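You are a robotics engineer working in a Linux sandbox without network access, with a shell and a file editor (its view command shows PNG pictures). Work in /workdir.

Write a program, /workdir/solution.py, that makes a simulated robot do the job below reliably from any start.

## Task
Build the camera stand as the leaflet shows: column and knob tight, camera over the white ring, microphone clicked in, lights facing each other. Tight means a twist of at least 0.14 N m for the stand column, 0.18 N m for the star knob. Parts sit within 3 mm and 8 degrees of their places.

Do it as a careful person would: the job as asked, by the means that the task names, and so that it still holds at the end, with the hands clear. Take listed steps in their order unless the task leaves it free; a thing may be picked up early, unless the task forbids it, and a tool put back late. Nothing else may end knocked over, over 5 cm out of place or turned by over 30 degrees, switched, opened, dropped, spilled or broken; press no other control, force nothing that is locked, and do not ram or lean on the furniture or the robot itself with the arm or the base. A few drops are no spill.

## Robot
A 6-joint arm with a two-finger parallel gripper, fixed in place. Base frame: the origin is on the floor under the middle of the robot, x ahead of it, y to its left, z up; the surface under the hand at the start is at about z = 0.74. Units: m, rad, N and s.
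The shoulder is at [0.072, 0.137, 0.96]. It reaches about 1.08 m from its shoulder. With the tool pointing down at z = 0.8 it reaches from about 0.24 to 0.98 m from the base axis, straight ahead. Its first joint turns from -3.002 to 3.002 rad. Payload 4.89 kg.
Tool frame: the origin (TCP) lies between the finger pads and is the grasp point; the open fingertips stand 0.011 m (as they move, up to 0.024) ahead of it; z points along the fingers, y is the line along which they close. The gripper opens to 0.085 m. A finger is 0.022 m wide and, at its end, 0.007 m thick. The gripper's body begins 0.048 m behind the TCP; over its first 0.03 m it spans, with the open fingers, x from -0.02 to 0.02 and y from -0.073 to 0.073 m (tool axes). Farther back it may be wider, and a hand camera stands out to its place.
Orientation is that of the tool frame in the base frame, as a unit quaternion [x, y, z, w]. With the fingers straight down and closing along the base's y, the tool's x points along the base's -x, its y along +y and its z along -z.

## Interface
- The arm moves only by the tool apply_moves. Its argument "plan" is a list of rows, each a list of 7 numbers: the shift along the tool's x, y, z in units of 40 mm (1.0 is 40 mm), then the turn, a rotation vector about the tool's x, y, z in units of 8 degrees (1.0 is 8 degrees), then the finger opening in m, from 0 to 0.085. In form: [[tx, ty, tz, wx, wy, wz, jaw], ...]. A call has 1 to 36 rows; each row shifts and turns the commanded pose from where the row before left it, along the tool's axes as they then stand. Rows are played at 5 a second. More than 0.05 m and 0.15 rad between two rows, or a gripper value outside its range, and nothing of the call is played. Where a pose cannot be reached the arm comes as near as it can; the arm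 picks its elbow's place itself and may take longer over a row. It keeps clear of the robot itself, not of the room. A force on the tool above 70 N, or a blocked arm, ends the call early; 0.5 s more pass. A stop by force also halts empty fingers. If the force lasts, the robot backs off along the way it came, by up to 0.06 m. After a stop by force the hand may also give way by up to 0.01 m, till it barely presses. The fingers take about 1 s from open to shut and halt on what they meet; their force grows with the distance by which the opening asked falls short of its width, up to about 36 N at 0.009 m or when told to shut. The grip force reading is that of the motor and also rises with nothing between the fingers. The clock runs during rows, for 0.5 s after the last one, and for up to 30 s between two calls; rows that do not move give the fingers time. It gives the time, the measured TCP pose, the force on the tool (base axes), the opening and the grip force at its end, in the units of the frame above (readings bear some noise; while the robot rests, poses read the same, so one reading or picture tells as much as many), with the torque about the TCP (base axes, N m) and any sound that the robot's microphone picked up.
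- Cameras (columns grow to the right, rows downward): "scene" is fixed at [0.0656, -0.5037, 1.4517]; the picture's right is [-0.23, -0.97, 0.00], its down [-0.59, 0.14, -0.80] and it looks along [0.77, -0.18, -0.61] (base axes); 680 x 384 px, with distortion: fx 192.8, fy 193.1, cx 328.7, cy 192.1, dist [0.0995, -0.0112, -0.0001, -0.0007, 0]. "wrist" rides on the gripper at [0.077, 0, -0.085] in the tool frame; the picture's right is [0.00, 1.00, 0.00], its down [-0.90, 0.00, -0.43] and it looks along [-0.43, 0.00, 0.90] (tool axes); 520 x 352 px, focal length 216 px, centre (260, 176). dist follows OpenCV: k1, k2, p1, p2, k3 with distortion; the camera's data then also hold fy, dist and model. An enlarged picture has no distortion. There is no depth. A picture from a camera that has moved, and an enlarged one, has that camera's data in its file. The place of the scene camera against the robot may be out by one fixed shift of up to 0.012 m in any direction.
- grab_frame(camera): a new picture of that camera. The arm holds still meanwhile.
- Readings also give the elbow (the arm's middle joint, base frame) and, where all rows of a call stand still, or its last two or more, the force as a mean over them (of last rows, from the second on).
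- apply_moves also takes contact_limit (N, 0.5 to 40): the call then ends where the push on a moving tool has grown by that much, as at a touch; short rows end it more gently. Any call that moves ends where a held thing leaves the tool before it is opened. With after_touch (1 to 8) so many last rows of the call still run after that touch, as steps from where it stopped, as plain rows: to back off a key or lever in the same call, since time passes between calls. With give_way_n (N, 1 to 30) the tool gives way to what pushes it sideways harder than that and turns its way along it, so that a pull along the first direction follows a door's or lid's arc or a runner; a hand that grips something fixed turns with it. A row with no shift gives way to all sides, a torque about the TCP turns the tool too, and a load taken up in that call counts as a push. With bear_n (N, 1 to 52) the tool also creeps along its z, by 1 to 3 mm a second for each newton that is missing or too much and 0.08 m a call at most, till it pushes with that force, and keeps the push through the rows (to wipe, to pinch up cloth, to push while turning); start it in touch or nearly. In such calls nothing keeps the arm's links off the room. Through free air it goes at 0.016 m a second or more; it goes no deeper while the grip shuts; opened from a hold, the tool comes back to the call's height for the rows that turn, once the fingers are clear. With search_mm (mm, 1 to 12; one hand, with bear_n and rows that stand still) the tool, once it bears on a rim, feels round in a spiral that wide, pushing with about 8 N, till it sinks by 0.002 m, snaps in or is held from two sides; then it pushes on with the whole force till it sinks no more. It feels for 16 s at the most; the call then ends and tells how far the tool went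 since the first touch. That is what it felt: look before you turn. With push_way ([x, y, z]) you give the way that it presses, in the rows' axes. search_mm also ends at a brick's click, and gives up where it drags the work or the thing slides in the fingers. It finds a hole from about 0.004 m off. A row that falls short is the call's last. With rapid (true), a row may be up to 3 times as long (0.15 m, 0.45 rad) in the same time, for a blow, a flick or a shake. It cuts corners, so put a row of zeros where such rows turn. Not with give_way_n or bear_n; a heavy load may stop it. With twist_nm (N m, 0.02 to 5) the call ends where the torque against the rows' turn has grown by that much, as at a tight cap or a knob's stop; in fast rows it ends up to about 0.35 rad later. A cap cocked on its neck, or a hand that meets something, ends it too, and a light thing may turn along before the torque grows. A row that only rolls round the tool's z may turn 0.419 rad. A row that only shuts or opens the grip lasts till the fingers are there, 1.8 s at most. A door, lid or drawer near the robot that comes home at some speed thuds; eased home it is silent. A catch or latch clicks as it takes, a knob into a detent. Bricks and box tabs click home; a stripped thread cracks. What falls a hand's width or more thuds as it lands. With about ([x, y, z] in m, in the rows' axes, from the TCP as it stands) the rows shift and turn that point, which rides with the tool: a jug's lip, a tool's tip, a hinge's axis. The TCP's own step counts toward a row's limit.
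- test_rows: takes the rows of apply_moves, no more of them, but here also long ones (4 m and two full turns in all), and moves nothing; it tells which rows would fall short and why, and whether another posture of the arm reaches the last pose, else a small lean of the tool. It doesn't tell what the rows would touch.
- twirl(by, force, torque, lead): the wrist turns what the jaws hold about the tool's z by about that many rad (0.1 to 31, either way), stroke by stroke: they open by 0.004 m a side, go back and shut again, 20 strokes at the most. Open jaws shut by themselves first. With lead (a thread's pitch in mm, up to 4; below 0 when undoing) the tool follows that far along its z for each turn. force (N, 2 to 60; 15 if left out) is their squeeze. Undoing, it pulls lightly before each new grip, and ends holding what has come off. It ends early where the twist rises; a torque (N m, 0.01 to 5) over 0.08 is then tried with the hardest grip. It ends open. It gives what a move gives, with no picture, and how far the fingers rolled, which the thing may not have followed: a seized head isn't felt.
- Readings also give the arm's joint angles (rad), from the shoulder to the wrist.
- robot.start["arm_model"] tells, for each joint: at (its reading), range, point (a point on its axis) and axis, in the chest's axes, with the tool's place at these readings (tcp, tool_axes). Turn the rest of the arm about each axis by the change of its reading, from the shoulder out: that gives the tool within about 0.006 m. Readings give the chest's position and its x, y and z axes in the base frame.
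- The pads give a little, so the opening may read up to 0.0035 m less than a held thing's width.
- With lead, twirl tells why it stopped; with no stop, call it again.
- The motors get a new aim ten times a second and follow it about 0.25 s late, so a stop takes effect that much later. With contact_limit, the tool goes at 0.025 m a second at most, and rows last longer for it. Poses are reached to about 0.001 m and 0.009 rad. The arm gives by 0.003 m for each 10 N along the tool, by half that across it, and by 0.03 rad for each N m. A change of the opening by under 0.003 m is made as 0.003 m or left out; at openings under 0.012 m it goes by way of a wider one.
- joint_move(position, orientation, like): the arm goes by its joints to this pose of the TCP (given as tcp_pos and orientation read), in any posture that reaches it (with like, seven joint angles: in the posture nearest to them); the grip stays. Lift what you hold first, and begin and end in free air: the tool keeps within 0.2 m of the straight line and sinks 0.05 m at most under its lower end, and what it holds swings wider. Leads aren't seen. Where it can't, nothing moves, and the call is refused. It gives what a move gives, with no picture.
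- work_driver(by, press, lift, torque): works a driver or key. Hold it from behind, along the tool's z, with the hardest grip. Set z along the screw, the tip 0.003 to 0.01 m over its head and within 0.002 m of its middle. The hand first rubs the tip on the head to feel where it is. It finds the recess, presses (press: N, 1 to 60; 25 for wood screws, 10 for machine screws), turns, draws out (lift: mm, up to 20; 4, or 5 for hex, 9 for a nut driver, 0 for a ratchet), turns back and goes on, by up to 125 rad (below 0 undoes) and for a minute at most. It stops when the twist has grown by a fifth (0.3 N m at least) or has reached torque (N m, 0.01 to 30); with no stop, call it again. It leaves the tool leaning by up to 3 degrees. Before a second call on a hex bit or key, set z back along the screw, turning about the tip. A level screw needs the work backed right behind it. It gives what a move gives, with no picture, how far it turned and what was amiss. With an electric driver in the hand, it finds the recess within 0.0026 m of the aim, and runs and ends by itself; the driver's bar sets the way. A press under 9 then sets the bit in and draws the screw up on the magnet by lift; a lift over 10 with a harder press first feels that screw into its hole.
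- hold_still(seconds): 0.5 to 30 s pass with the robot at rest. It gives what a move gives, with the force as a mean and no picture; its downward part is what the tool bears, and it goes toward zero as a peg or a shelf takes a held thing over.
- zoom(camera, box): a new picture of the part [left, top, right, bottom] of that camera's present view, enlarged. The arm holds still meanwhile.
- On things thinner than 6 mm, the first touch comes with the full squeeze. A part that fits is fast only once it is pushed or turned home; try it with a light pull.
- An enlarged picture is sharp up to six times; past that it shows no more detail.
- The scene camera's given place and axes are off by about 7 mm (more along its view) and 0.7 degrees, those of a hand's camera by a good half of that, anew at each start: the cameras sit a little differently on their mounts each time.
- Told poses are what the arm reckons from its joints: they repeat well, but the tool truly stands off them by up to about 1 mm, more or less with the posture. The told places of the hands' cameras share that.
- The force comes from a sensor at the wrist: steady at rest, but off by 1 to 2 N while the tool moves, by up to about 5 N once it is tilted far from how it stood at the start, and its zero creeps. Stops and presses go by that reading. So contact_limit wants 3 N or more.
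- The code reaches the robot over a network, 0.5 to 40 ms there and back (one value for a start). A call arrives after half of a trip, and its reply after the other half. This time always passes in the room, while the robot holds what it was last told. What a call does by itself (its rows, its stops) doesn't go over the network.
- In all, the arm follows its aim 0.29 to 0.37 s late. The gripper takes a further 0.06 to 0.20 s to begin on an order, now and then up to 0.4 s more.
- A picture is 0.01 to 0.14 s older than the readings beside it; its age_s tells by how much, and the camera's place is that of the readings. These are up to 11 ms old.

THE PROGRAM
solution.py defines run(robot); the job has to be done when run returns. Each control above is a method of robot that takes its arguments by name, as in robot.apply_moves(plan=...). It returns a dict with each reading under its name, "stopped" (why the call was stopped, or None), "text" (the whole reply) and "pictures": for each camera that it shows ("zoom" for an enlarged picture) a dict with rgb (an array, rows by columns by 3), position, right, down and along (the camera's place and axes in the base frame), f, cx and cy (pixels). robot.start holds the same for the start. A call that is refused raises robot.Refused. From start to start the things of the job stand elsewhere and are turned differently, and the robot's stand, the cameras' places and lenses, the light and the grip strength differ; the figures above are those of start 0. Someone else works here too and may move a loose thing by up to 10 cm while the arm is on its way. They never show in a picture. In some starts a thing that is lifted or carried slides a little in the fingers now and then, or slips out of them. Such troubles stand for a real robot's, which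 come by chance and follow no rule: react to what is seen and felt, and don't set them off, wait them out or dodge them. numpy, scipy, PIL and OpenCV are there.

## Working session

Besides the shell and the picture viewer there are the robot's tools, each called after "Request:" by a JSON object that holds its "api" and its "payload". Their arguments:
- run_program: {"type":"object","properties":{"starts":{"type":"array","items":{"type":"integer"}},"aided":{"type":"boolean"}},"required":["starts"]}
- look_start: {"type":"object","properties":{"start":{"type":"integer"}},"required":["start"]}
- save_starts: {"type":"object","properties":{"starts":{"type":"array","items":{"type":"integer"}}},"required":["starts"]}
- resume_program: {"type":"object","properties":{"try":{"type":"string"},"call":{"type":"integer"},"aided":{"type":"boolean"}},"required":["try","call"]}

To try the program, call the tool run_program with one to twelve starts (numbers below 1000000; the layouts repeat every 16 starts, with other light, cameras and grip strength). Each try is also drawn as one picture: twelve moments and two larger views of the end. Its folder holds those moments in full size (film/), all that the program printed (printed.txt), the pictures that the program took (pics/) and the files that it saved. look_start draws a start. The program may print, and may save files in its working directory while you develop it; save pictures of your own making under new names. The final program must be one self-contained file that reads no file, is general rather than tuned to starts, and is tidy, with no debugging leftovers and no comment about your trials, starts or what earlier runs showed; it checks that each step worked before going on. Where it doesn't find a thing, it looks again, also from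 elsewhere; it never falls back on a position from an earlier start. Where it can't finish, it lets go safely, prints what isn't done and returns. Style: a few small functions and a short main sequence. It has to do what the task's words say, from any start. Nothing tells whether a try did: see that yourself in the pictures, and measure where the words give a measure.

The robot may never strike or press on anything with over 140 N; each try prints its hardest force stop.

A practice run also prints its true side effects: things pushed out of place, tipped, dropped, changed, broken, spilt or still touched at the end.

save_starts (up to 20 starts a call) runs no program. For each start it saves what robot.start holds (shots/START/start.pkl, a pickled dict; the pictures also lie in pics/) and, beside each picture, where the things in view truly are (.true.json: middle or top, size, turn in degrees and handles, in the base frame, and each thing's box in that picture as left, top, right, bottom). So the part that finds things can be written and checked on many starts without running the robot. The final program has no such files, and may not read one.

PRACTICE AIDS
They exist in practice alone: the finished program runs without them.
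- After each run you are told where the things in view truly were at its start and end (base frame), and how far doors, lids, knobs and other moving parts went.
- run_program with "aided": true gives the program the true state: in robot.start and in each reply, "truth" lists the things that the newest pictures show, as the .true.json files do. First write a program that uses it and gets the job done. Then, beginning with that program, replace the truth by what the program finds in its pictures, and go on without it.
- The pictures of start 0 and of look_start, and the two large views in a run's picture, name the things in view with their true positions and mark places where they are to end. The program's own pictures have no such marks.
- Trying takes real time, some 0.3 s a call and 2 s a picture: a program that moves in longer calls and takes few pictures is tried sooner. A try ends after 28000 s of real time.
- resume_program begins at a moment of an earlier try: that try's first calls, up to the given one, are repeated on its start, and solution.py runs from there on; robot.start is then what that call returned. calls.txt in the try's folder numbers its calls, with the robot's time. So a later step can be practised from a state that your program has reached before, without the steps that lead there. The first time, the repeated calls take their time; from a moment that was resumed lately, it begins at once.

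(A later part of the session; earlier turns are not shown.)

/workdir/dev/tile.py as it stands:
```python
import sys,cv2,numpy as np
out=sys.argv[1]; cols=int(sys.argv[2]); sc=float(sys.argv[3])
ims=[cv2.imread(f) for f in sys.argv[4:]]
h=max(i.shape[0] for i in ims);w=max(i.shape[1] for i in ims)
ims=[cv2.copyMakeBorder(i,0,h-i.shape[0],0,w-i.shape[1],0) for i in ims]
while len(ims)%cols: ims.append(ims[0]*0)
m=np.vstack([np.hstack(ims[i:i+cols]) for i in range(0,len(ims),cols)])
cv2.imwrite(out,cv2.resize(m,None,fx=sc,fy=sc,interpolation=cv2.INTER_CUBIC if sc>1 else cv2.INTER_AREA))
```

Request:
{"api": "run_program", "payload": {"starts": [16,17,18,19], "aided": true}}

```text
start 16: the program ran to its end; ended at 69 s after 27 calls; force stops 0; side effects: none; picture: runs/008_start16/film.png
truly, at the start (base frame, m): camera stand base middle [0.679, -0.032, 0.76], turned -89.0 degrees; stop collar middle [0.745, 0.22, 0.756], turned -70.0 degrees; camera arm middle [0.781, -0.473, 0.764], turned 127.0 degrees; brass washer middle [0.663, 0.364, 0.752], turned 53.0 degrees; counterweight middle [0.587, -0.415, 0.759], turned 12.0 degrees; cube camera middle [0.804, -0.336, 0.77], turned -7.0 degrees; lamp post middle [0.828, 0.34, 0.798], turned -90.0 degrees; film light middle [0.653, 0.266, 0.776], turned -117.0 degrees; lamp post middle [0.828, 0.28, 0.798], turned -90.0 degrees; film light middle [0.898, 0.185, 0.768], turned -42.0 degrees; stand column middle [0.711, 0.357, 0.763], turned -1.0 degrees; star knob middle [0.641, -0.337, 0.763], turned -18.0 degrees; microphone middle [0.795, -0.248, 0.759], turned 95.0 degrees; white parts board middle [0.713, 0.26, 0.754], turned -90.0 degrees
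truly, at the end (base frame, m): camera stand base middle [0.679, -0.032, 0.76], turned -89.0 degrees; stop collar middle [0.745, 0.22, 0.756], turned -70.0 degrees; camera arm middle [0.781, -0.473, 0.764], turned 127.0 degrees; brass washer middle [0.663, 0.364, 0.752], turned 53.0 degrees; counterweight middle [0.587, -0.415, 0.759], turned 12.0 degrees; cube camera middle [0.804, -0.336, 0.77], turned -7.0 degrees; lamp post middle [0.828, 0.34, 0.798], turned -90.0 degrees; film light middle [0.653, 0.266, 0.776], turned -117.0 degrees; lamp post middle [0.828, 0.28, 0.798], turned -90.0 degrees; film light middle [0.898, 0.185, 0.768], turned -42.0 degrees; stand column middle [0.711, 0.357, 0.763], turned -1.0 degrees; star knob middle [0.641, -0.337, 0.763], turned -18.0 degrees; microphone middle [0.795, -0.248, 0.759], turned 95.0 degrees; cream parts board middle [0.712, -0.332, 0.75], turned -91.0 degrees; camera stand leaflet middle [1.068, -0.183, 0.873], turned -80.0 degrees; white parts board middle [0.713, 0.26, 0.754], turned -90.0 degrees

start 17: the program ran to its end; ended at 68 s after 27 calls; force stops 0; side effects: none; picture: runs/008_start17/film.png
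truly, at the start (base frame, m): camera stand base middle [0.58, -0.139, 0.76], turned -83.0 degrees; stop collar middle [0.796, 0.074, 0.748], turned 54.0 degrees; camera arm middle [0.624, -0.599, 0.763], turned 10.0 degrees; brass washer middle [0.661, 0.113, 0.752], turned -32.0 degrees; counterweight middle [0.47, -0.434, 0.759], turned 113.0 degrees; cube camera middle [0.801, -0.352, 0.764], turned 69.0 degrees; lamp post middle [0.728, 0.24, 0.798], turned -90.0 degrees; film light middle [0.674, 0.246, 0.776], turned 159.0 degrees; lamp post middle [0.728, 0.18, 0.798], turned -90.0 degrees; film light middle [0.525, 0.269, 0.776], turned -121.0 degrees; stand column middle [0.574, 0.163, 0.763], turned -3.0 degrees; star knob middle [0.526, -0.344, 0.763], turned -154.0 degrees; microphone middle [0.701, -0.388, 0.759], turned -177.0 degrees; white parts board middle [0.613, 0.16, 0.754], turned -90.0 degrees
truly, at the end (base frame, m): camera stand base middle [0.58, -0.139, 0.76], turned -83.0 degrees; stop collar middle [0.796, 0.074, 0.748], turned 54.0 degrees; camera arm middle [0.624, -0.599, 0.763], turned 10.0 degrees; brass washer middle [0.661, 0.113, 0.752], turned -32.0 degrees; counterweight middle [0.47, -0.434, 0.759], turned 113.0 degrees; cube camera middle [0.801, -0.352, 0.764], turned 69.0 degrees; lamp post middle [0.728, 0.24, 0.798], turned -90.0 degrees; film light middle [0.674, 0.246, 0.776], turned 159.0 degrees; lamp post middle [0.728, 0.18, 0.798], turned -90.0 degrees; film light middle [0.525, 0.269, 0.776], turned -121.0 degrees; stand column middle [0.574, 0.163, 0.763], turned -3.0 degrees; star knob middle [0.526, -0.344, 0.763], turned -154.0 degrees; microphone middle [0.701, -0.388, 0.759], turned -177.0 degrees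; cream parts board middle [0.613, -0.44, 0.75], turned -90.0 degrees; camera stand leaflet middle [0.927, -0.284, 0.873], turned -90.0 degrees
truly, parts that move: door lever turns from 0 (shut) to 40 (open) degrees: -0 at the start, -0 to -0 on the way, -0 at the end

start 18: the program ran to its end; ended at 70 s after 27 calls; force stops 0; side effects: none; picture: runs/008_start18/film.png
truly, at the start (base frame, m): camera stand base middle [0.622, -0.193, 0.76], turned -87.0 degrees; stop collar middle [0.589, 0.04, 0.756], turned 8.0 degrees; camera arm middle [0.665, -0.56, 0.765], turned -90.0 degrees; brass washer middle [0.688, 0.245, 0.751], turned 91.0 degrees; counterweight middle [0.632, -0.631, 0.756], turned 94.0 degrees; cube camera middle [0.703, -0.474, 0.77], turned 120.0 degrees; lamp post middle [0.778, 0.19, 0.798], turned -90.0 degrees; film light middle [0.676, 0.126, 0.776], turned 58.0 degrees; lamp post middle [0.778, 0.13, 0.798], turned -90.0 degrees; film light middle [0.71, 0.042, 0.776], turned 82.0 degrees; stand column middle [0.61, 0.098, 0.763], turned 117.0 degrees; star knob middle [0.563, -0.442, 0.763], turned 61.0 degrees; microphone middle [0.798, -0.506, 0.759], turned 33.0 degrees; cream parts board middle [0.663, -0.49, 0.75], turned -90.0 degrees
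truly, at the end (base frame, m): camera stand base middle [0.622, -0.193, 0.76], turned -87.0 degrees; stop collar middle [0.589, 0.04, 0.756], turned 8.0 degrees; camera arm middle [0.665, -0.56, 0.765], turned -90.0 degrees; brass washer middle [0.688, 0.245, 0.751], turned 91.0 degrees; counterweight middle [0.632, -0.631, 0.756], turned 94.0 degrees; cube camera middle [0.703, -0.474, 0.77], turned 120.0 degrees; lamp post middle [0.778, 0.19, 0.798], turned -90.0 degrees; film light middle [0.676, 0.126, 0.776], turned 58.0 degrees; lamp post middle [0.778, 0.13, 0.798], turned -90.0 degrees; film light middle [0.71, 0.042, 0.776], turned 82.0 degrees; stand column middle [0.61, 0.098, 0.763], turned 117.0 degrees; star knob middle [0.563, -0.442, 0.763], turned 61.0 degrees; microphone middle [0.798, -0.506, 0.759], turned 33.0 degrees; cream parts board middle [0.663, -0.49, 0.75], turned -90.0 degrees; camera stand leaflet middle [0.978, -0.393, 0.873], turned -87.0 degrees

start 19: the program ran to its end; ended at 70 s after 27 calls; force stops 0; side effects: none; picture: runs/008_start19/film.png
truly, at the start (base frame, m): camera stand base middle [0.576, -0.135, 0.76], turned -89.0 degrees; stop collar middle [0.67, 0.133, 0.756], turned 38.0 degrees; camera arm middle [0.616, -0.585, 0.762], turned 101.0 degrees; brass washer middle [0.788, 0.242, 0.749], turned -119.0 degrees; counterweight middle [0.553, -0.445, 0.759], turned -23.0 degrees; cube camera middle [0.726, -0.405, 0.77], turned 1.0 degrees; lamp post middle [0.728, 0.24, 0.798], turned -90.0 degrees; film light middle [0.674, 0.283, 0.776], turned -62.0 degrees; lamp post middle [0.728, 0.18, 0.798], turned -90.0 degrees; film light middle [0.523, 0.287, 0.776], turned 161.0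 degrees; stand column middle [0.625, 0.215, 0.763], turned -28.0 degrees; star knob middle [0.537, -0.352, 0.763], turned -175.0 degrees; microphone middle [0.89, -0.358, 0.751], turned 178.0 degrees; cream parts board middle [0.613, -0.44, 0.75], turned -90.0 degrees
truly, at the end (base frame, m): camera stand base middle [0.576, -0.135, 0.76], turned -89.0 degrees; stop collar middle [0.67, 0.133, 0.756], turned 38.0 degrees; camera arm middle [0.616, -0.585, 0.762], turned 101.0 degrees; counterweight middle [0.553, -0.445, 0.759], turned -23.0 degrees; cube camera middle [0.726, -0.405, 0.77], turned 1.0 degrees; lamp post middle [0.728, 0.24, 0.798], turned -90.0 degrees; film light middle [0.674, 0.283, 0.776], turned -62.0 degrees; lamp post middle [0.728, 0.18, 0.798], turned -90.0 degrees; film light middle [0.523, 0.287, 0.776], turned 161.0 degrees; stand column middle [0.625, 0.215, 0.763], turned -28.0 degrees; star knob middle [0.537, -0.352, 0.763], turned -175.0 degrees; microphone middle [0.89, -0.358, 0.751], turned 178.0 degrees; cream parts board middle [0.613, -0.44, 0.75], turned -90.0 degrees
truly, parts that move: door lever turns from 0 (shut) to 40 (open) degrees: -0 at the start, -0 to -0 on the way, -0 at the end
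```

```bash
cd /workdir; ls runs; cat runs/*start1[6-9]/printed.txt; python3 dev/tile.py dev/t.png 4 0.75 runs/*start19/pics/*zoom.png; grep -o '{"name": "camera stand leaflet[^}]*}' runs/*start1[6-9]/truth.json
```

```text
002_start1
003_start1
004_start1
005_start3
006_start14
007_start14
008_start16
008_start17
008_start18
008_start19
runs/008_start16/truth.json:{"name": "camera stand leaflet", "centre": [1.068, -0.183, 0.873], "size": [0.42, 0.193, 0.265], "yaw": -80.0, "tilt": 0, "foot_top_z": [0.74, 1.005]}
runs/008_start17/truth.json:{"name": "camera stand leaflet", "centre": [0.927, -0.284, 0.873], "size": [0.42, 0.193, 0.265], "yaw": -90.0, "tilt": 0, "foot_top_z": [0.74, 1.005]}
runs/008_start18/truth.json:{"name": "camera stand leaflet", "centre": [0.978, -0.393, 0.873], "size": [0.42, 0.193, 0.265], "yaw": -87.0, "tilt": 0, "foot_top_z": [0.74, 1.005]}
runs/008_start19/truth.json:{"name": "camera stand leaflet", "centre": [0.995, -0.281, 0.873], "size": [0.42, 0.193, 0.265], "yaw": -87.0, "tilt": 0, "foot_top_z": [0.74, 1.005]}
```

View /workdir/dev/t.png

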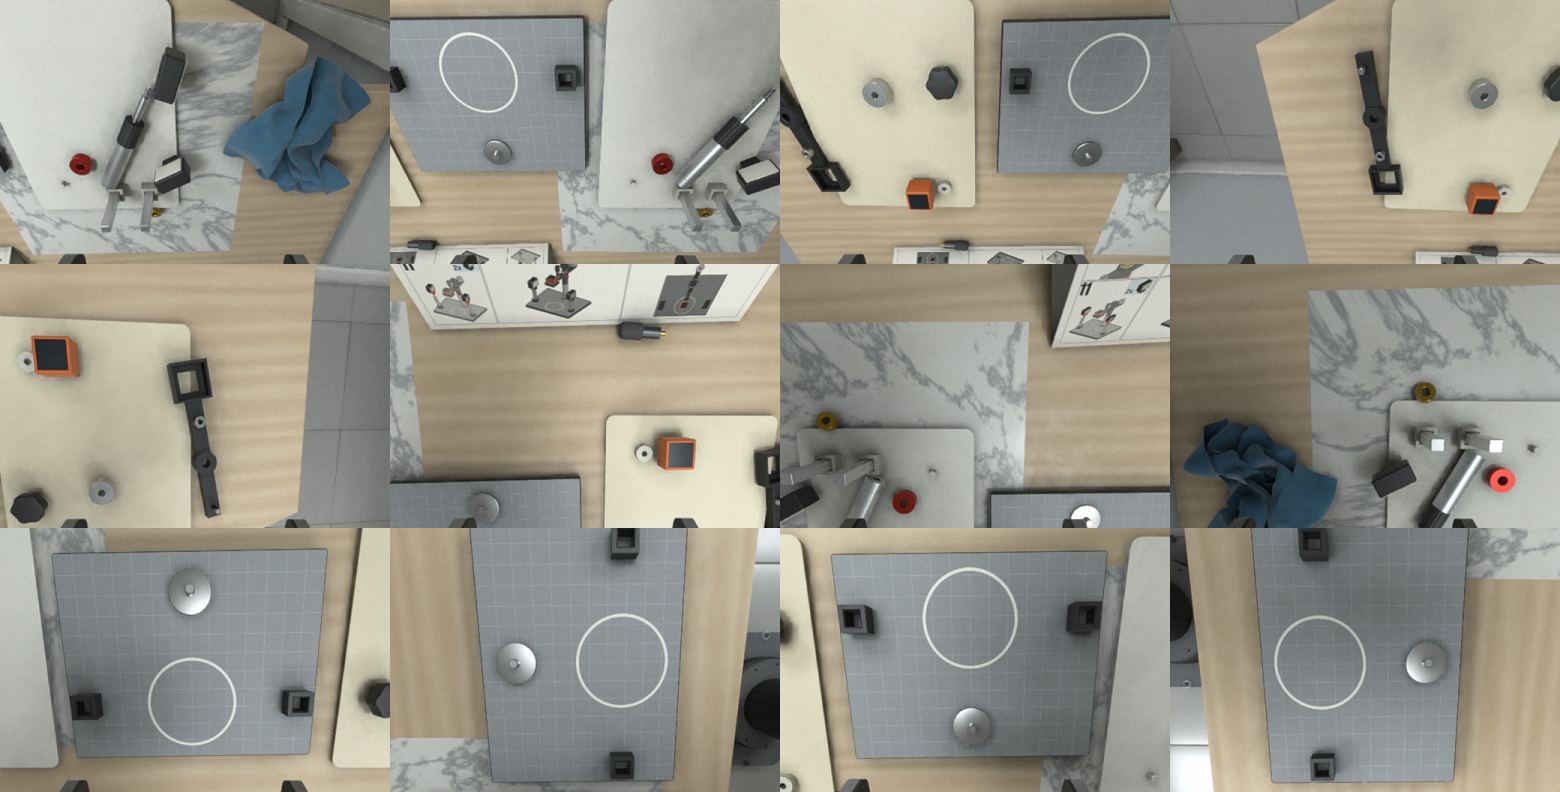

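```bash
cd /workdir; ls; ls src dev runs; wc -l src/*; cat src/a_geom.py src/b_shape.py src/c_parts.py
```

```text
dev
pics
runs
shots
solution.py
src
start0
dev:
_all.py
core.py
d1.py
d2.py
d3.py
d4.py
d5.py
e1.py
e2.py
e3.py
lst.py
m14.npy
m3.npy
m_scene0.png
m_scene1.png
m_wrist0.png
m_wrist1.png
mf_005_start3.npy
mf_006_start14.npy
mk.sh
mont.py
off.py
t.png
t2.png
t3.png
tile.py
x0.py

runs:
002_start1
003_start1
004_start1
005_start3
006_start14
007_start14
008_start16
008_start17
008_start18
008_start19

src:
a_geom.py
b_shape.py
c_parts.py
d_view.py
f_arm.py
   75 src/a_geom.py
  101 src/b_shape.py
   35 src/c_parts.py
  130 src/d_view.py
  118 src/f_arm.py
  459 total
"""Builds the camera stand of the leaflet from the parts that lie on the table.

Every thing is a model made of boxes and discs. The models are fitted to the edges in the wrist camera's pictures,
and grasps and paths are checked against them. Poses are 4 x 4 matrices; the models' sizes are given in mm.
"""
from collections import namedtuple
from itertools import product

import cv2
import numpy as np
from scipy.spatial.transform import Rotation

MM = 0.001
DEG = np.pi / 180
X, Y, Z = np.eye(3)
TABLE = 0.74


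class Trouble(Exception):
    """A step did not work out."""


# ---------------------------------------------------------------- geometry

def shift(offset):
    pose = np.eye(4)
    pose[:3, 3] = offset
    return pose


def turn(vector):
    pose = np.eye(4)
    pose[:3, :3] = Rotation.from_rotvec(vector).as_matrix()
    return pose


def turn_about(point, vector):
    return shift(point) @ turn(vector) @ shift(-np.asarray(point))


def inverse(pose):
    return np.linalg.inv(pose)


def carry(pose, points):
    return points @ np.swapaxes(pose[..., :3, :3], -1, -2) + (pose[:3, 3] if pose.ndim == 2 else pose[..., None, :3, 3])


def unit(vectors):
    return vectors / (np.linalg.norm(vectors, axis=-1, keepdims=True) + 1e-12)


def length(vectors):
    return np.linalg.norm(vectors, axis=-1)


def rotation_between(a, b):
    """The rotation vector, in the axes of pose a, that turns a into b."""
    return Rotation.from_matrix(a[:3, :3].T @ b[:3, :3]).as_rotvec()


def swing(a, b):
    """The shortest rotation vector that turns direction a into direction b."""
    across = np.cross(a, b)
    return unit(across) * np.arctan2(length(across), np.dot(a, b))


def ramp(values, low, high):
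    return np.clip((values - low) / (high - low), 0, 1)


def grid(*axes):
    return np.stack(np.meshgrid(*axes, indexing="ij"), -1).reshape(-1, len(axes))


# ---------------------------------------------------------------- models

PLAIN, BLACK, RED, ORANGE, BRASS, WHITE, HOLE, BLUE, HIDDEN = range(9)
Solid = namedtuple("Solid", "round centre half paint fillet mark")


def box(wide, deep, low, high, paint, at=(0, 0), fillet=0.0, round=False, mark=0):
    return Solid(round, np.array([*at, (low + high) / 2]) * MM, np.array([wide, deep, high - low]) * MM / 2,
                 paint, fillet * MM, mark)


def disc(across, low, high, paint, at=(0, 0), fillet=0.0):
    return box(across, across, low, high, paint, at, fillet, round=True)


def mark(across, height, paint, at=(0, 0), facing=1, round=True):
    """An outline on a level face: the mouth of a hole or a printed line."""
    return box(across, across, height, height, paint, at, round=round, mark=facing)


def spread(half, spacing):
    count = max(2, int(2 * half / spacing))
    return ((np.arange(count) + 0.5) / count * 2 - 1) * half


def edges_of(solid, spacing):
    """Yields (point, tangent, normal of one face, normal of the other, radius) along a solid's edges."""
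    half = solid.half - solid.fillet
    if solid.round:
        count = max(12, int(2 * np.pi * half[0] / spacing))
        for angle, side in product(np.arange(count) * 2 * np.pi / count, [solid.mark] if solid.mark else [1, -1]):
            out = np.array([np.cos(angle), np.sin(angle), 0])
            yield out * half[0] + side * half[2] * Z, np.cross(side * Z, out), side * Z, out, solid.fillet
        for height, side in product([] if solid.mark else spread(half[2], spacing), [1, -1]):
            yield height * Z, side * Z, 0 * Z, 0 * Z, solid.half[0]
        return
    for (i, j), a, b in product([(2, 0), (2, 1), (0, 1)], [1, -1], [1, -1]):
        if not solid.mark or (i == 2 and a == solid.mark):
            one, other = a * np.eye(3)[i], b * np.eye(3)[j]
            tangent = np.cross(one, other)
            for step in spread(half[3 - i - j], spacing) if half[3 - i - j] > 1.5 * MM else []:
                yield (one + other) * half + step * tangent, tangent, one, other, solid.fillet


class Shape:
    """A union of upright boxes and discs."""

    def __init__(self, *solids, spacing=2.5):
        self.solids = solids = sorted(solids, key=lambda s: abs(s.mark))
        bodies = [s for s in solids if not s.mark]
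        self.round, self.centres, self.halves, self.paints = (np.array([s[k] for s in bodies]) for k in range(4))
        self.low, self.high = (self.centres - self.halves).min(0), (self.centres + self.halves).max(0)
        self.middle, self.radius = (self.low + self.high) / 2, length(self.high - self.low) / 2
        rows = [(s.centre + p, t, a, b * (not s.mark) + a * abs(s.mark), r, s.paint, k)
                for k, s in enumerate(solids) if s.paint != HIDDEN for p, t, a, b, r in edges_of(s, spacing * MM)]
        self.edges = [np.array(column) for column in zip(*rows)]

    def distance(self, points):
        """Signed distance of points from the surface."""
        best = np.full(points.shape[:-1], np.inf)
        for is_round, centre, half in zip(self.round, self.centres, self.halves):
            x, y, z = np.moveaxis(np.abs(points - centre), -1, 0)
            x, y = (np.hypot(x, y) - half[0], -1.0) if is_round else (x - half[0], y - half[1])
            z = z - half[2]
            outside = np.sqrt(np.maximum(x, 0) ** 2 + np.maximum(y, 0) ** 2 + np.maximum(z, 0) ** 2)
            best = np.minimum(best, outside + np.minimum(np.maximum(np.maximum(x, y), z), 0))
        return best

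    def pierce(self, starts, ways):
        """Where lines enter and leave each solid; a line that misses leaves before it enters."""
        start = starts[:, None] - self.centres
        way = np.where(np.abs(ways) < 1e-9, 1e-9, ways)[:, None]
        one, other = (-self.halves - start) / way, (self.halves - start) / way
        enter, leave = np.minimum(one, other).max(-1), np.maximum(one, other).min(-1)
        a, b = (way[..., :2] ** 2).sum(-1), (start * way)[..., :2].sum(-1)
        square = b * b - a * ((start[..., :2] ** 2).sum(-1) - self.halves[:, 0] ** 2)
        root = np.sign(square) * np.sqrt(np.abs(square))
        return (np.where(self.round, np.maximum(enter, (-b - root) / a), enter),
                np.where(self.round, np.minimum(leave, (-b + root) / a), leave))

    def hides(self, points, eye, beyond=0.0):
        enter, leave = self.pierce(points, unit(eye - points))
        return ((leave > enter) & (leave > beyond) & (enter < length(eye - points)[:, None])).any(1)

    def outline(self, eye):
        """The edges that show from the eye: points, tangents, outward normals, paints and the solids' numbers."""
        points, tangents, one, other, radii, paints, owners = self.edges
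        sight = unit(eye - points)
        a, b = (one * sight).sum(1), (other * sight).sum(1)
        side, printed = ~one.any(1), (one == other).all(1) & one.any(1)
        crease = (a > 0.1) & (b > 0.1) & (printed | ((radii == 0) & (paints == PLAIN)))
        normals = unit(np.cross(tangents, sight)) * np.where((a < 0) & (b > 0), -1, 1)[:, None]
        points = points + normals * radii[:, None]
        enter, leave = self.pierce(points + 0.4 * MM * (normals * ~crease[:, None] + (one + other) * crease[:, None]), sight)
        hit = (leave > enter) & (owners[:, None] != np.arange(len(self.round)))
        alike = hit & (self.paints == paints[:, None]) & (paints != PLAIN)[:, None]
        shows = ((a * b < 0) | side | crease) & ~(hit & (leave > 1.2 * MM)).any(1) & ~alike.any(1)
        shows &= np.abs((tangents * sight).sum(1)) < 0.93
        return points[shows], tangents[shows], normals[shows], paints[shows], owners[shows]


CAMERA_MOUNT = shift([0.0767, 0, -0.0843]) @ turn(-25.5 * DEG * Y) @ turn(90 * DEG * Z)


def fingertip(jaw):
    """How far the fingertips stand ahead of the TCP at this opening."""
    return np.sqrt(0.0575 ** 2 - (jaw / 2 - 0.0055) ** 2) - 0.033


def hand_shape(jaw, margin=1.0):
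    """The fingers, their links and the palm, in the tool frame."""
    tip, gap = fingertip(jaw) / MM, jaw / MM / 2
    solids = [box(76, 76, -140, -48, HIDDEN, round=True)]
    for side in (1, -1):
        solids += [box(22 + 2 * margin, 8 + 2 * margin, tip - 38, tip + margin, HIDDEN, (0, side * (gap + 4))),
                   box(40, 32, tip - 75, tip - 36, HIDDEN, (0, side * (gap + 15)))]
    return Shape(*solids)


BASE = Shape(box(280, 220, 0, 15, PLAIN), disc(44, 15, 19, PLAIN, (0, 70)), disc(10, 19, 29, PLAIN, (0, 70)),
             mark(104, 15, WHITE, (0, -45)), mark(96, 15, HOLE, (0, -45)),
             *[s for x in (-120, 120) for s in (box(28, 28, 15, 41, BLACK, (x, -45)), mark(19, 41, HOLE, (x, -45), round=False))],
             spacing=4)
COLUMN = Shape(disc(28, 0, 90, PLAIN), disc(30, 90, 130, BLACK), disc(12, 130, 171, PLAIN), disc(8, 171, 185, PLAIN))
COLLAR = Shape(disc(34, 0, 16, RED, fillet=0.5), mark(13, 16, PLAIN), mark(13, 0, PLAIN, facing=-1))
WASHER = Shape(disc(28, 0, 9, BRASS, fillet=0.5), mark(13, 9, PLAIN), mark(13, 0, PLAIN, facing=-1))
WEIGHT = Shape(disc(34, 0, 22, PLAIN), mark(10, 22, PLAIN), mark(10, 0, PLAIN, facing=-1))
KNOB = Shape(disc(22, 0, 12, BLACK), disc(40, 12, 30, BLACK, fillet=2))
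CUBE = Shape(disc(26, -4, 0, BLACK), box(42, 42, 0, 40, ORANGE, fillet=3), box(34, 34, 39, 40.3, BLACK))
POST = Shape(box(14, 14, 0, 100, PLAIN))
LIGHT = Shape(box(26, 26, 0, 18, BLACK), box(54, 24, 18, 56, BLACK, fillet=2.5), box(48, 2, 21, 53, WHITE, (0, 13)))
ARM = Shape(disc(32, 0, 18, BLACK), mark(13, 18, HOLE), box(20, 176, 0, 12, BLACK, (0, -2)), disc(8, 12, 34, PLAIN, (0, 75)),
            disc(14, 12, 22, PLAIN, (0, -60)), box(52, 52, 0, 18, BLACK, (0, -115)))
MIC = Shape(disc(6, 0, 14, BRASS), disc(16, 14, 36, BLACK), disc(22, 36, 64, BLACK, fillet=5))
```

```bash
cd /workdir; cat src/d_view.py src/f_arm.py; cat dev/mk.sh dev/e3.py dev/core.py
```

```text
# ---------------------------------------------------------------- pictures and fitting

def paint_match(rgb):
    """How well colours agree with each paint, from 0 to 1; the last axis runs over the paints."""
    red, green, blue = np.moveaxis(rgb, -1, 0)
    bright, anything = rgb.max(-1), np.ones(red.shape, np.float32)
    chroma = (bright - rgb.min(-1)) / (bright + 20)
    hue = (green - blue) / (np.abs(red - blue) + 5)
    warm = ramp(chroma, 0.25, 0.42) * (red > green) * (red > blue)
    return np.stack([anything,
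                     ramp(bright, 105, 70) * ramp(chroma, 0.4, 0.25),
                     warm * ramp(hue, 0.22, 0.13),
                     warm * ramp(hue, 0.1, 0.18) * ramp(hue, 0.55, 0.45),
                     warm * ramp(hue, 0.45, 0.55),
                     ramp(bright, 60, 100) * ramp(chroma, 0.35, 0.22),
                     anything,
                     ramp((blue - red) / (blue + 20), 0.15, 0.28)], -1)


class View:
    """A picture of the wrist camera, with the hand as it stood."""
    mount_error = np.eye(4)

    def __init__(self, picture, jaw):
        self.rgb = cv2.GaussianBlur(picture["rgb"].astype(np.float32), (0, 0), 0.7)
        self.told = shift(picture["position"])
        self.told[:3, :3] = Rotation.from_matrix(np.array([picture[k] for k in ("right", "down", "along")]).T).as_matrix()
        self.focal, self.centre = picture["f"], np.array([picture["cx"], picture["cy"]]) - 0.5
        self.tool = self.told @ inverse(CAMERA_MOUNT)
        self.hand = hand_shape(jaw)

    @property
    def pose(self):
        return self.told @ View.mount_error

    def project(self, points):
        local = carry(inverse(self.pose), points)
        depth = np.maximum(local[..., 2], 0.01)
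        return local[..., :2] / depth[..., None] * self.focal + self.centre, depth

    def contains(self, pixels, margin=2):
        return ((pixels > margin) & (pixels < np.array(self.rgb.shape[1::-1]) - 1 - margin)).all(-1)

    def colours(self, pixels):
        return cv2.remap(self.rgb, pixels.astype(np.float32), None, cv2.INTER_LINEAR, borderMode=cv2.BORDER_REPLICATE)


Edges = namedtuple("Edges", "points pulls offsets strength pixel owners")


def measure_edges(shape, pose, view, reach, others=(), held=False):
    """Looks across each visible edge of a model for edges in the picture that suit its paint."""
    eye = view.pose[:3, 3]
    points, tangents, normals, paints, owners = shape.outline(carry(inverse(pose), eye))
    points, tangents, normals = carry(pose, points), tangents @ pose[:3, :3].T, normals @ pose[:3, :3].T
    pixels, depth = view.project(points)
    shows = view.contains(pixels, 4)
    for other, other_pose in [(view.hand, view.tool), *others]:
        back = inverse(other_pose)
        shows[shows] = ~other.hides(carry(back, points[shows]), carry(back, eye), 0.0 if other is view.hand else 2.5 * MM)
    if shows.sum() < 6:
        return None
    points, tangents, normals, paints, owners, pixels = (a[shows] for a in (points, tangents, normals, paints, owners, pixels))
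    along = unit(view.project(points + tangents * MM)[0] - pixels)
    across = along[:, ::-1] * [1, -1]
    gain = ((view.project(points + normals * 0.1 * MM)[0] - pixels) * across).sum(1) / (0.1 * MM)
    across, pixel = across * np.sign(gain)[:, None], 1 / np.abs(gain)
    stride = max(1.0, reach / np.median(pixel) / 25)
    count = int(np.clip(reach / np.median(pixel) / stride, 3, 25))
    steps = np.arange(-count - 3, count + 4) * stride
    line = pixels[:, None] + steps[:, None] * across[:, None]
    profile = sum(view.colours(line + k * along[:, None]) for k in (-2, -1, 0, 1, 2)) / 5
    change = (profile[:, 2:] - profile[:, :-2]) / (profile[:, 2:] + profile[:, :-2] + 60).mean(-1, keepdims=True)
    polarity = np.select([np.isin(paints, (BLACK, HOLE)), paints == WHITE], [1, -1], 0)[:, None]
    slope = np.where(polarity != 0, np.maximum(change.mean(-1) * polarity, 0), length(change) / 1.7)
    before, here, after = slope[:, 1:-3], slope[:, 2:-2], slope[:, 3:-1]
    inside = np.take_along_axis(paint_match(profile[:, :-6]), paints[:, None, None], -1)[..., 0]
    strength = (here >= before) * (here > after) * here ** 2 / (here ** 2 + 0.025 ** 2) * inside
    fraction = np.clip((after - before) / (2 * (2 * here - before - after) + 1e-9), -0.5, 0.5)
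    offsets = (steps[3:-3] + fraction * stride) * pixel[:, None]
    return Edges(points, normals, offsets, strength * (0.6 + 0.4 * ramp(here, 0, 0.15)), pixel * stride, owners)


def pull(edges, moved, width):
    """For each model edge: the offset of the picture's edge that it is drawn to, and the weight of that."""
    width = np.maximum(width, 0.9 * edges.pixel)[:, None]
    weights = edges.strength * np.exp(-0.5 * ((edges.offsets - moved[:, None]) / width) ** 2)
    total = weights.sum(1)
    return (weights * edges.offsets).sum(1) / (total + 1e-9), np.minimum(weights.max(1), 1) / width[:, 0] ** 2


def solve(found, jacobians, prior, drift, reach, last):
    """Annealed least squares over the edges of several views, with a prior that undoes the drift so far."""
    step = np.zeros(len(prior))
    for width in np.geomspace(reach * 0.6, last, 7):
        matrix, vector = prior.copy(), -prior @ drift
        for edges, jacobian in zip(found, jacobians):
            offsets, weights = pull(edges, jacobian @ step, width)
            matrix += jacobian.T @ (jacobian * weights[:, None])
            vector += jacobian.T @ (weights * offsets)
        step = np.linalg.solve(matrix, vector)
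    return step


def rigid_jacobian(edges, centre):
    return np.hstack([edges.pulls, np.cross(edges.points - centre, edges.pulls)])


def agreement(shape, pose, views, others=(), width=0.6 * MM):
    """The share of a model's visible edges that the pictures bear out, and their number."""
    found = [e for e in (measure_edges(shape, pose, v, 3 * width, others) for v in views) if e]
    support = [(e.strength * np.exp(-0.5 * (e.offsets / np.maximum(width, e.pixel)[:, None]) ** 2)).max(1) for e in found]
    return (np.concatenate(support).mean(), sum(map(len, support))) if found else (0.0, 0)


def fit(shape, pose, views, slack, reach, others=(), axes=np.eye(3), centre=None):
    """Moves a model onto the pictures' edges. slack: the spread of its pose along and about the given axes."""
    basis = np.kron(np.eye(2), axes)
    prior = basis @ np.diag(1 / np.square(slack)) @ basis.T
    drift, centre = np.zeros(6), shape.middle if centre is None else centre
    while True:
        found = [e for e in (measure_edges(shape, pose, v, reach, others) for v in views) if e]
        point = carry(pose, centre)
        step = solve(found, [rigid_jacobian(e, point) for e in found], prior, drift, reach, max(reach / 6, 0.25 * MM))
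        pose, drift = shift(step[:3]) @ turn_about(point, step[3:]) @ pose, drift + step
        if reach < 1.3 * MM:
            return pose
        reach *= 0.55


# ---------------------------------------------------------------- the arm

SHOULDER = np.array([0.06, 0, 0.96])
UPPER_ARM, FOREARM, SIDE_OFFSET, WRIST_LINK, TOOL_LENGTH = 0.425, 0.392, 0.1333, 0.1, 0.242
DOWN = turn(np.pi * Y)


def wrist_axes(position, pointing):
    """The wrist centre, the arm's forward and sideways directions and the axis of the second wrist joint."""
    wrist = position - TOOL_LENGTH * pointing - SHOULDER
    heading = np.arctan2(wrist[..., 1], wrist[..., 0]) - np.arcsin(np.minimum(SIDE_OFFSET / length(wrist[..., :2]), 1))
    forward = np.stack([np.cos(heading), np.sin(heading), 0 * heading], -1)
    sideways = np.cross(Z, forward)
    return wrist + SHOULDER, forward, sideways, unit(np.cross(pointing, sideways))


def posture(poses):
    """For tool poses: the room left to the joints' limits (rad), the last joint's angle, and the wrist's and elbow's places."""
    pointing = poses[..., :3, 2]
    wrist, forward, sideways, axis = wrist_axes(poses[..., :3, 3], pointing)
    knuckle = wrist - WRIST_LINK * axis
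    out, up = ((knuckle - SHOULDER) * forward).sum(-1), knuckle[..., 2] - SHOULDER[2]
    cosine = (out ** 2 + up ** 2 - UPPER_ARM ** 2 - FOREARM ** 2) / (2 * UPPER_ARM * FOREARM)
    bend = np.arccos(np.clip(cosine, -1, 1))
    lift = np.arctan2(out, up) - np.arctan2(FOREARM * np.sin(bend), UPPER_ARM + FOREARM * np.cos(bend))
    pitch = lift + bend - np.arctan2(-axis[..., 2], (axis * forward).sum(-1))
    roll = np.arctan2((poses[..., :3, 1] * axis).sum(-1), -(poses[..., :3, 0] * axis).sum(-1))
    room = np.min([bend - 0.25, 2.6 - bend, 3.0 - np.abs(roll), pitch + 0.2, 3.6 - pitch,
                   1.15 - np.abs(np.arcsin(np.clip((pointing * sideways).sum(-1), -1, 1)))], 0)
    elbow = SHOULDER + UPPER_ARM * (np.sin(lift)[..., None] * forward + np.cos(lift)[..., None] * Z)
    return room, roll, np.stack([wrist, knuckle, knuckle - SIDE_OFFSET * sideways, elbow], -2)


def glide(start, end, stride=0.035, swerve=0.11):
    """Poses on a straight line after start up to end; the last joint turns the way that keeps it within its range."""
    rolls = posture(np.array([start, end]))[1]
    count = int(max(length(end[:3, 3] - start[:3, 3]) / stride,
                    (length(swing(start[:3, 2], end[:3, 2])) + abs(rolls[1] - rolls[0])) / swerve)) + 1
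    share = np.arange(1, count + 1)[:, None] / count
    position = start[:3, 3] + share * (end[:3, 3] - start[:3, 3])
    pointing = Rotation.from_rotvec(share * swing(start[:3, 2], end[:3, 2])).apply(start[:3, 2].copy())
    axis, roll = wrist_axes(position, pointing)[3], rolls[0] + share * (rolls[1] - rolls[0])
    closing = np.sin(roll) * axis + np.cos(roll) * np.cross(axis, pointing)
    poses = np.tile(np.eye(4), (count, 1, 1))
    poses[:, :3] = np.stack([np.cross(closing, pointing), closing, pointing, position], -1)
    return poses


class Arm:
    """The robot, driven by absolute poses. aim is the pose that it was last told, pose the one that it reads."""

    def __init__(self, robot):
        self.robot, self.jaw = robot, 0.085
        self.note(robot.start)
        self.aim = self.pose

    def note(self, reply):
        self.reply, self.width = reply, reply["grip_width"]
        self.force = np.array(reply.get("mean force", reply["force"]))
        self.pose = shift(reply["tcp_pos"]) @ turn(Rotation.from_quat(reply["orientation"]).as_rotvec())
        return reply

    def rows(self, poses):
        rows = []
        for here, there in zip([self.aim, *poses], poses):
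            step, spin = (inverse(here) @ there)[:3, 3], rotation_between(here, there)
            count = int(max(length(step) / 0.049, length(spin) / 0.148)) + 1
            for k in range(count):
                local = turn(-spin * k / count)[:3, :3] @ step
                rows.append([*(local / count / 0.04).tolist(), *(spin / count / (8 * DEG)).tolist(), self.jaw])
        return rows

    def still(self, count):
        return [[0.0] * 6 + [self.jaw]] * count

    def follow(self, poses, **options):
        """Goes through the poses; tells whether it got to the last one without being stopped."""
        rows = self.rows(poses) + self.still(2)
        for first in range(0, len(rows), 36):
            if self.note(self.robot.apply_moves(plan=rows[first:first + 36], **options))["stopped"]:
                self.aim = self.pose
                return False
        self.aim = poses[-1]
        return True

    def travel(self, poses):
        """Moves through free air, where the reading also corrects the reckoned aim."""
        arrived = self.follow(poses)
        miss = self.pose[:3, 3] - self.aim[:3, 3]
        share = 1.0 if length(miss) > 2.5 * MM else 0.3
        self.aim = shift(share * miss) @ self.aim @ turn(share * rotation_between(self.aim, self.pose))
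        return arrived

    def set_jaw(self, opening):
        self.jaw = float(np.clip(opening, 0, 0.085))
        self.note(self.robot.apply_moves(plan=self.still(4)))

    def picture(self, point=None, radius=0.0):
        """A picture of the wrist camera, enlarged around a point if one is given."""
        if point is None:
            return View(self.robot.grab_frame(camera="wrist")["pictures"]["wrist"], self.width)
        lens = self.robot.start["pictures"]["wrist"]
        size = np.array(lens["rgb"].shape[1::-1], float)
        local = carry(inverse(self.pose @ CAMERA_MOUNT @ View.mount_error), point)
        middle = local[:2] / local[2] * lens["f"] + [lens["cx"], lens["cy"]]
        half = size / 2 * np.clip(lens["f"] * radius * length(local) / local[2] ** 2 / (size[1] / 2), 1 / 6, 0.9)
        middle = np.clip(middle, half, size - half)
        window = [*(middle - half).tolist(), *(middle + half).tolist()]
        return View(self.robot.zoom(camera="wrist", box=window)["pictures"]["zoom"], self.width)


def viewpoints(point, eye, count=24):
    """Tool poses whose camera stands at the eye and sees the point clear of the fingers, rolled all round."""
    sight = shift(eye) @ turn(swing(-Z, unit(point - eye))) @ DOWN
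    return np.array([sight @ turn(k * 2 * np.pi / count * Z) @ turn(12 * DEG * Y) @ shift(-CAMERA_MOUNT[:3, 3])
                     for k in range(count)])


#!/bin/bash
# usage: mk.sh [experiment file]
cd /workdir
if [ -n "$1" ]; then cat src/*.py $1 > solution.py; else cat src/*.py > solution.py; fi
python3 -c "import ast;ast.parse(open('/workdir/solution.py').read())"
def run(robot):
    np.set_printoptions(precision=4,suppress=True,linewidth=200)
    import json
    a=Arm(robot)
    T={}
    def view(P,eye,rad,heading):
        P=np.array(P);eye=np.array(eye)
        c=viewpoints(P,eye); room=posture(c)[0]
        want=turn(heading*DEG*Z)@DOWN
        cost=np.array([length(rotation_between(want,p)) for p in c])+10*(room<0)
        goal=c[cost.argmin()]
        if cost.min()>10: print('skip',eye); return
        path=glide(a.aim,goal)
        if posture(path)[0].min()<-.1: print('bad path',eye)
        a.travel(path); a.picture(P,rad)
        if length(a.pose[:3,3]-goal[:3,3])>.002 or a.reply['stopped']: print('miss',eye,a.reply['text'])
        for t in a.reply.get('truth',[]): T[t['name']+str(t['centre'])]=t
    H=1.14
    for y in (.3,0,-.3,-.58): view([.62,y*1.05,.75],[.42,y,H],.2,0)
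    for x,y in ((.66,-.52),(.78,-.25),(.8,.03),(.76,.3)): view([x+.02,y*1.1,.75],[x,y,H],.18,180)
    b=[np.array(t['centre']) for t in list(T.values())+robot.start['truth'] if t['name']=='camera stand base'][0]
    for h,d in ((180,.3),(90,.36),(0,.3),(-90,.36)): view(b,b+d*Z,.14,h)
    for t in robot.start['truth']: T[t['name']+str(t['centre'])]=t
    json.dump(list(T.values()),open('truth.json','w'))
import glob,json,sys,os,pickle,time
_src=''.join(open(f).read() for f in sorted(glob.glob('/workdir/src/*.py')))
open('/workdir/dev/_all.py','w').write(_src)
exec(compile(_src,'/workdir/dev/_all.py','exec'))
np.set_printoptions(precision=4,suppress=True,linewidth=200)
def load(f,jaw=0.085):
    j=json.load(open(f[:-4]+'.json')); j={k:(np.array(v) if isinstance(v,list) else v) for k,v in j.items()}
    j['rgb']=cv2.imread(f)[...,::-1].copy(); v=View(j,jaw); v.name=f; v.raw=j['rgb']; return v
def save(f,im): cv2.imwrite(f,np.ascontiguousarray(im[...,::-1]))
def tile(ims,cols):
    h=max(i.shape[0] for i in ims);w=max(i.shape[1] for i in ims)
    ims=[cv2.copyMakeBorder(i,0,h-i.shape[0],0,w-i.shape[1],0) for i in ims]
    while len(ims)%cols: ims.append(ims[0]*0)
    return np.vstack([np.hstack(ims[i:i+cols]) for i in range(0,len(ims),cols)])
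def draw(view,items,sc=1,gamma=0.8,others=()):
    im=(255*(view.raw/255.)**gamma).astype(np.uint8)
    if sc!=1: im=cv2.resize(im,None,fx=sc,fy=sc,interpolation=cv2.INTER_CUBIC)
    for shape,pose in items:
        e=measure_edges(shape,pose,view,2*MM,[o for o in list(others) if o[1] is not pose])
        if e is None: continue
        sup=(e.strength*np.exp(-0.5*(e.offsets/np.maximum(.6*MM,e.pixel)[:,None])**2)).max(1)
        for p,s in zip((view.project(e.points)[0]+.5)*sc-.5,sup):
            cv2.circle(im,tuple(int(round(x*4)) for x in p),4,(0,255,0) if s>.35 else (255,0,255),-1,cv2.LINE_AA,2)
    return im
def ortho(v,pose,w,h,res,grid=0.01,gamma=.7):
    xs=np.arange(-w,w,res);ys=np.arange(h,-h,-res)
    P=pose[:3,3]+xs[None,:,None]*pose[:3,0]+ys[:,None,None]*pose[:3,1]
    im=cv2.remap(v.raw,v.project(P)[0].astype(np.float32),None,cv2.INTER_CUBIC)
    im=(255*(im/255.)**gamma).astype(np.uint8)
    if grid:
        for k in range(-int(w/grid),int(w/grid)+1):
            for l in range(-int(h/grid),int(h/grid)+1):
                cv2.circle(im,(int(round((k*grid+w)/res)),int(round((h-l*grid)/res))),2 if k==0 or l==0 else 1,(255,0,255) if k==0 or l==0 else (0,255,0),-1)
    return im
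def fitdims(make,P,poses,viewsets,free,slack=[.005]*3+[.1]*3,reaches=(4,3,2,1.5,1,1,1),mount=False):
    """make(P)->Shape ; joint fit of poses (one for each view set), dims, optionally the mount"""
    P=dict(P); poses=list(poses); n=len(poses); nf=len(free); N=6*n+nf+6
    prior=np.diag(1/np.square(list(slack)*n+[3*MM]*nf+([5*MM]*3+[.01]*3 if mount else [1e-8]*6)))
    drift=np.zeros(N)
    for reach in reaches:
        S=make(P); found=[];Js=[]
        dS=[make({**P,k:P[k]+0.01}).solids for k in free]
        for i,(pose,views) in enumerate(zip(poses,viewsets)):
            for v in views:
                e=measure_edges(S,pose,v,reach*MM)
                if e is None: continue
                J=np.zeros((len(e.points),N)); J[:,6*i:6*i+6]=rigid_jacobian(e,carry(pose,S.middle))
                loc=carry(inverse(pose),e.points); nl=e.pulls@pose[:3,:3]
                c=np.array([s.centre for s in S.solids])[e.owners];h=np.array([s.half for s in S.solids])[e.owners]
                u=np.where(h>1e-6,(loc-c)/np.maximum(h,1e-6),0)
                for k,sol in enumerate(dS):
                    c2=np.array([s.centre for s in sol])[e.owners];h2=np.array([s.half for s in sol])[e.owners]
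                    J[:,6*n+k]=(((c2-c)+u*(h2-h))*nl).sum(1)/(0.01*MM)
                J[:,-6:]=-rigid_jacobian(e,v.pose[:3,3])@np.kron(np.eye(2),v.pose[:3,:3])
                found.append(e);Js.append(J)
        st=solve(found,Js,prior,drift*0,reach*MM,max(reach/6,.25)*MM)
        for i in range(n): poses[i]=shift(st[6*i:6*i+3])@turn_about(carry(poses[i],S.middle),st[6*i+3:6*i+6])@poses[i]
        for k,name in enumerate(free): P[name]+=st[6*n+k]/MM
        View.mount_error=View.mount_error@shift(st[-6:-3])@turn(st[-3:])
    print({k:round(float(P[k]),2) for k in free})
    return P,poses
def me(): return np.r_[View.mount_error[:3,3]/MM,Rotation.from_matrix(View.mount_error[:3,:3]).as_rotvec()/DEG]
def ps(p): return np.r_[p[:3,3],Rotation.from_matrix(p[:3,:3]).as_euler('xyz')/DEG]
```

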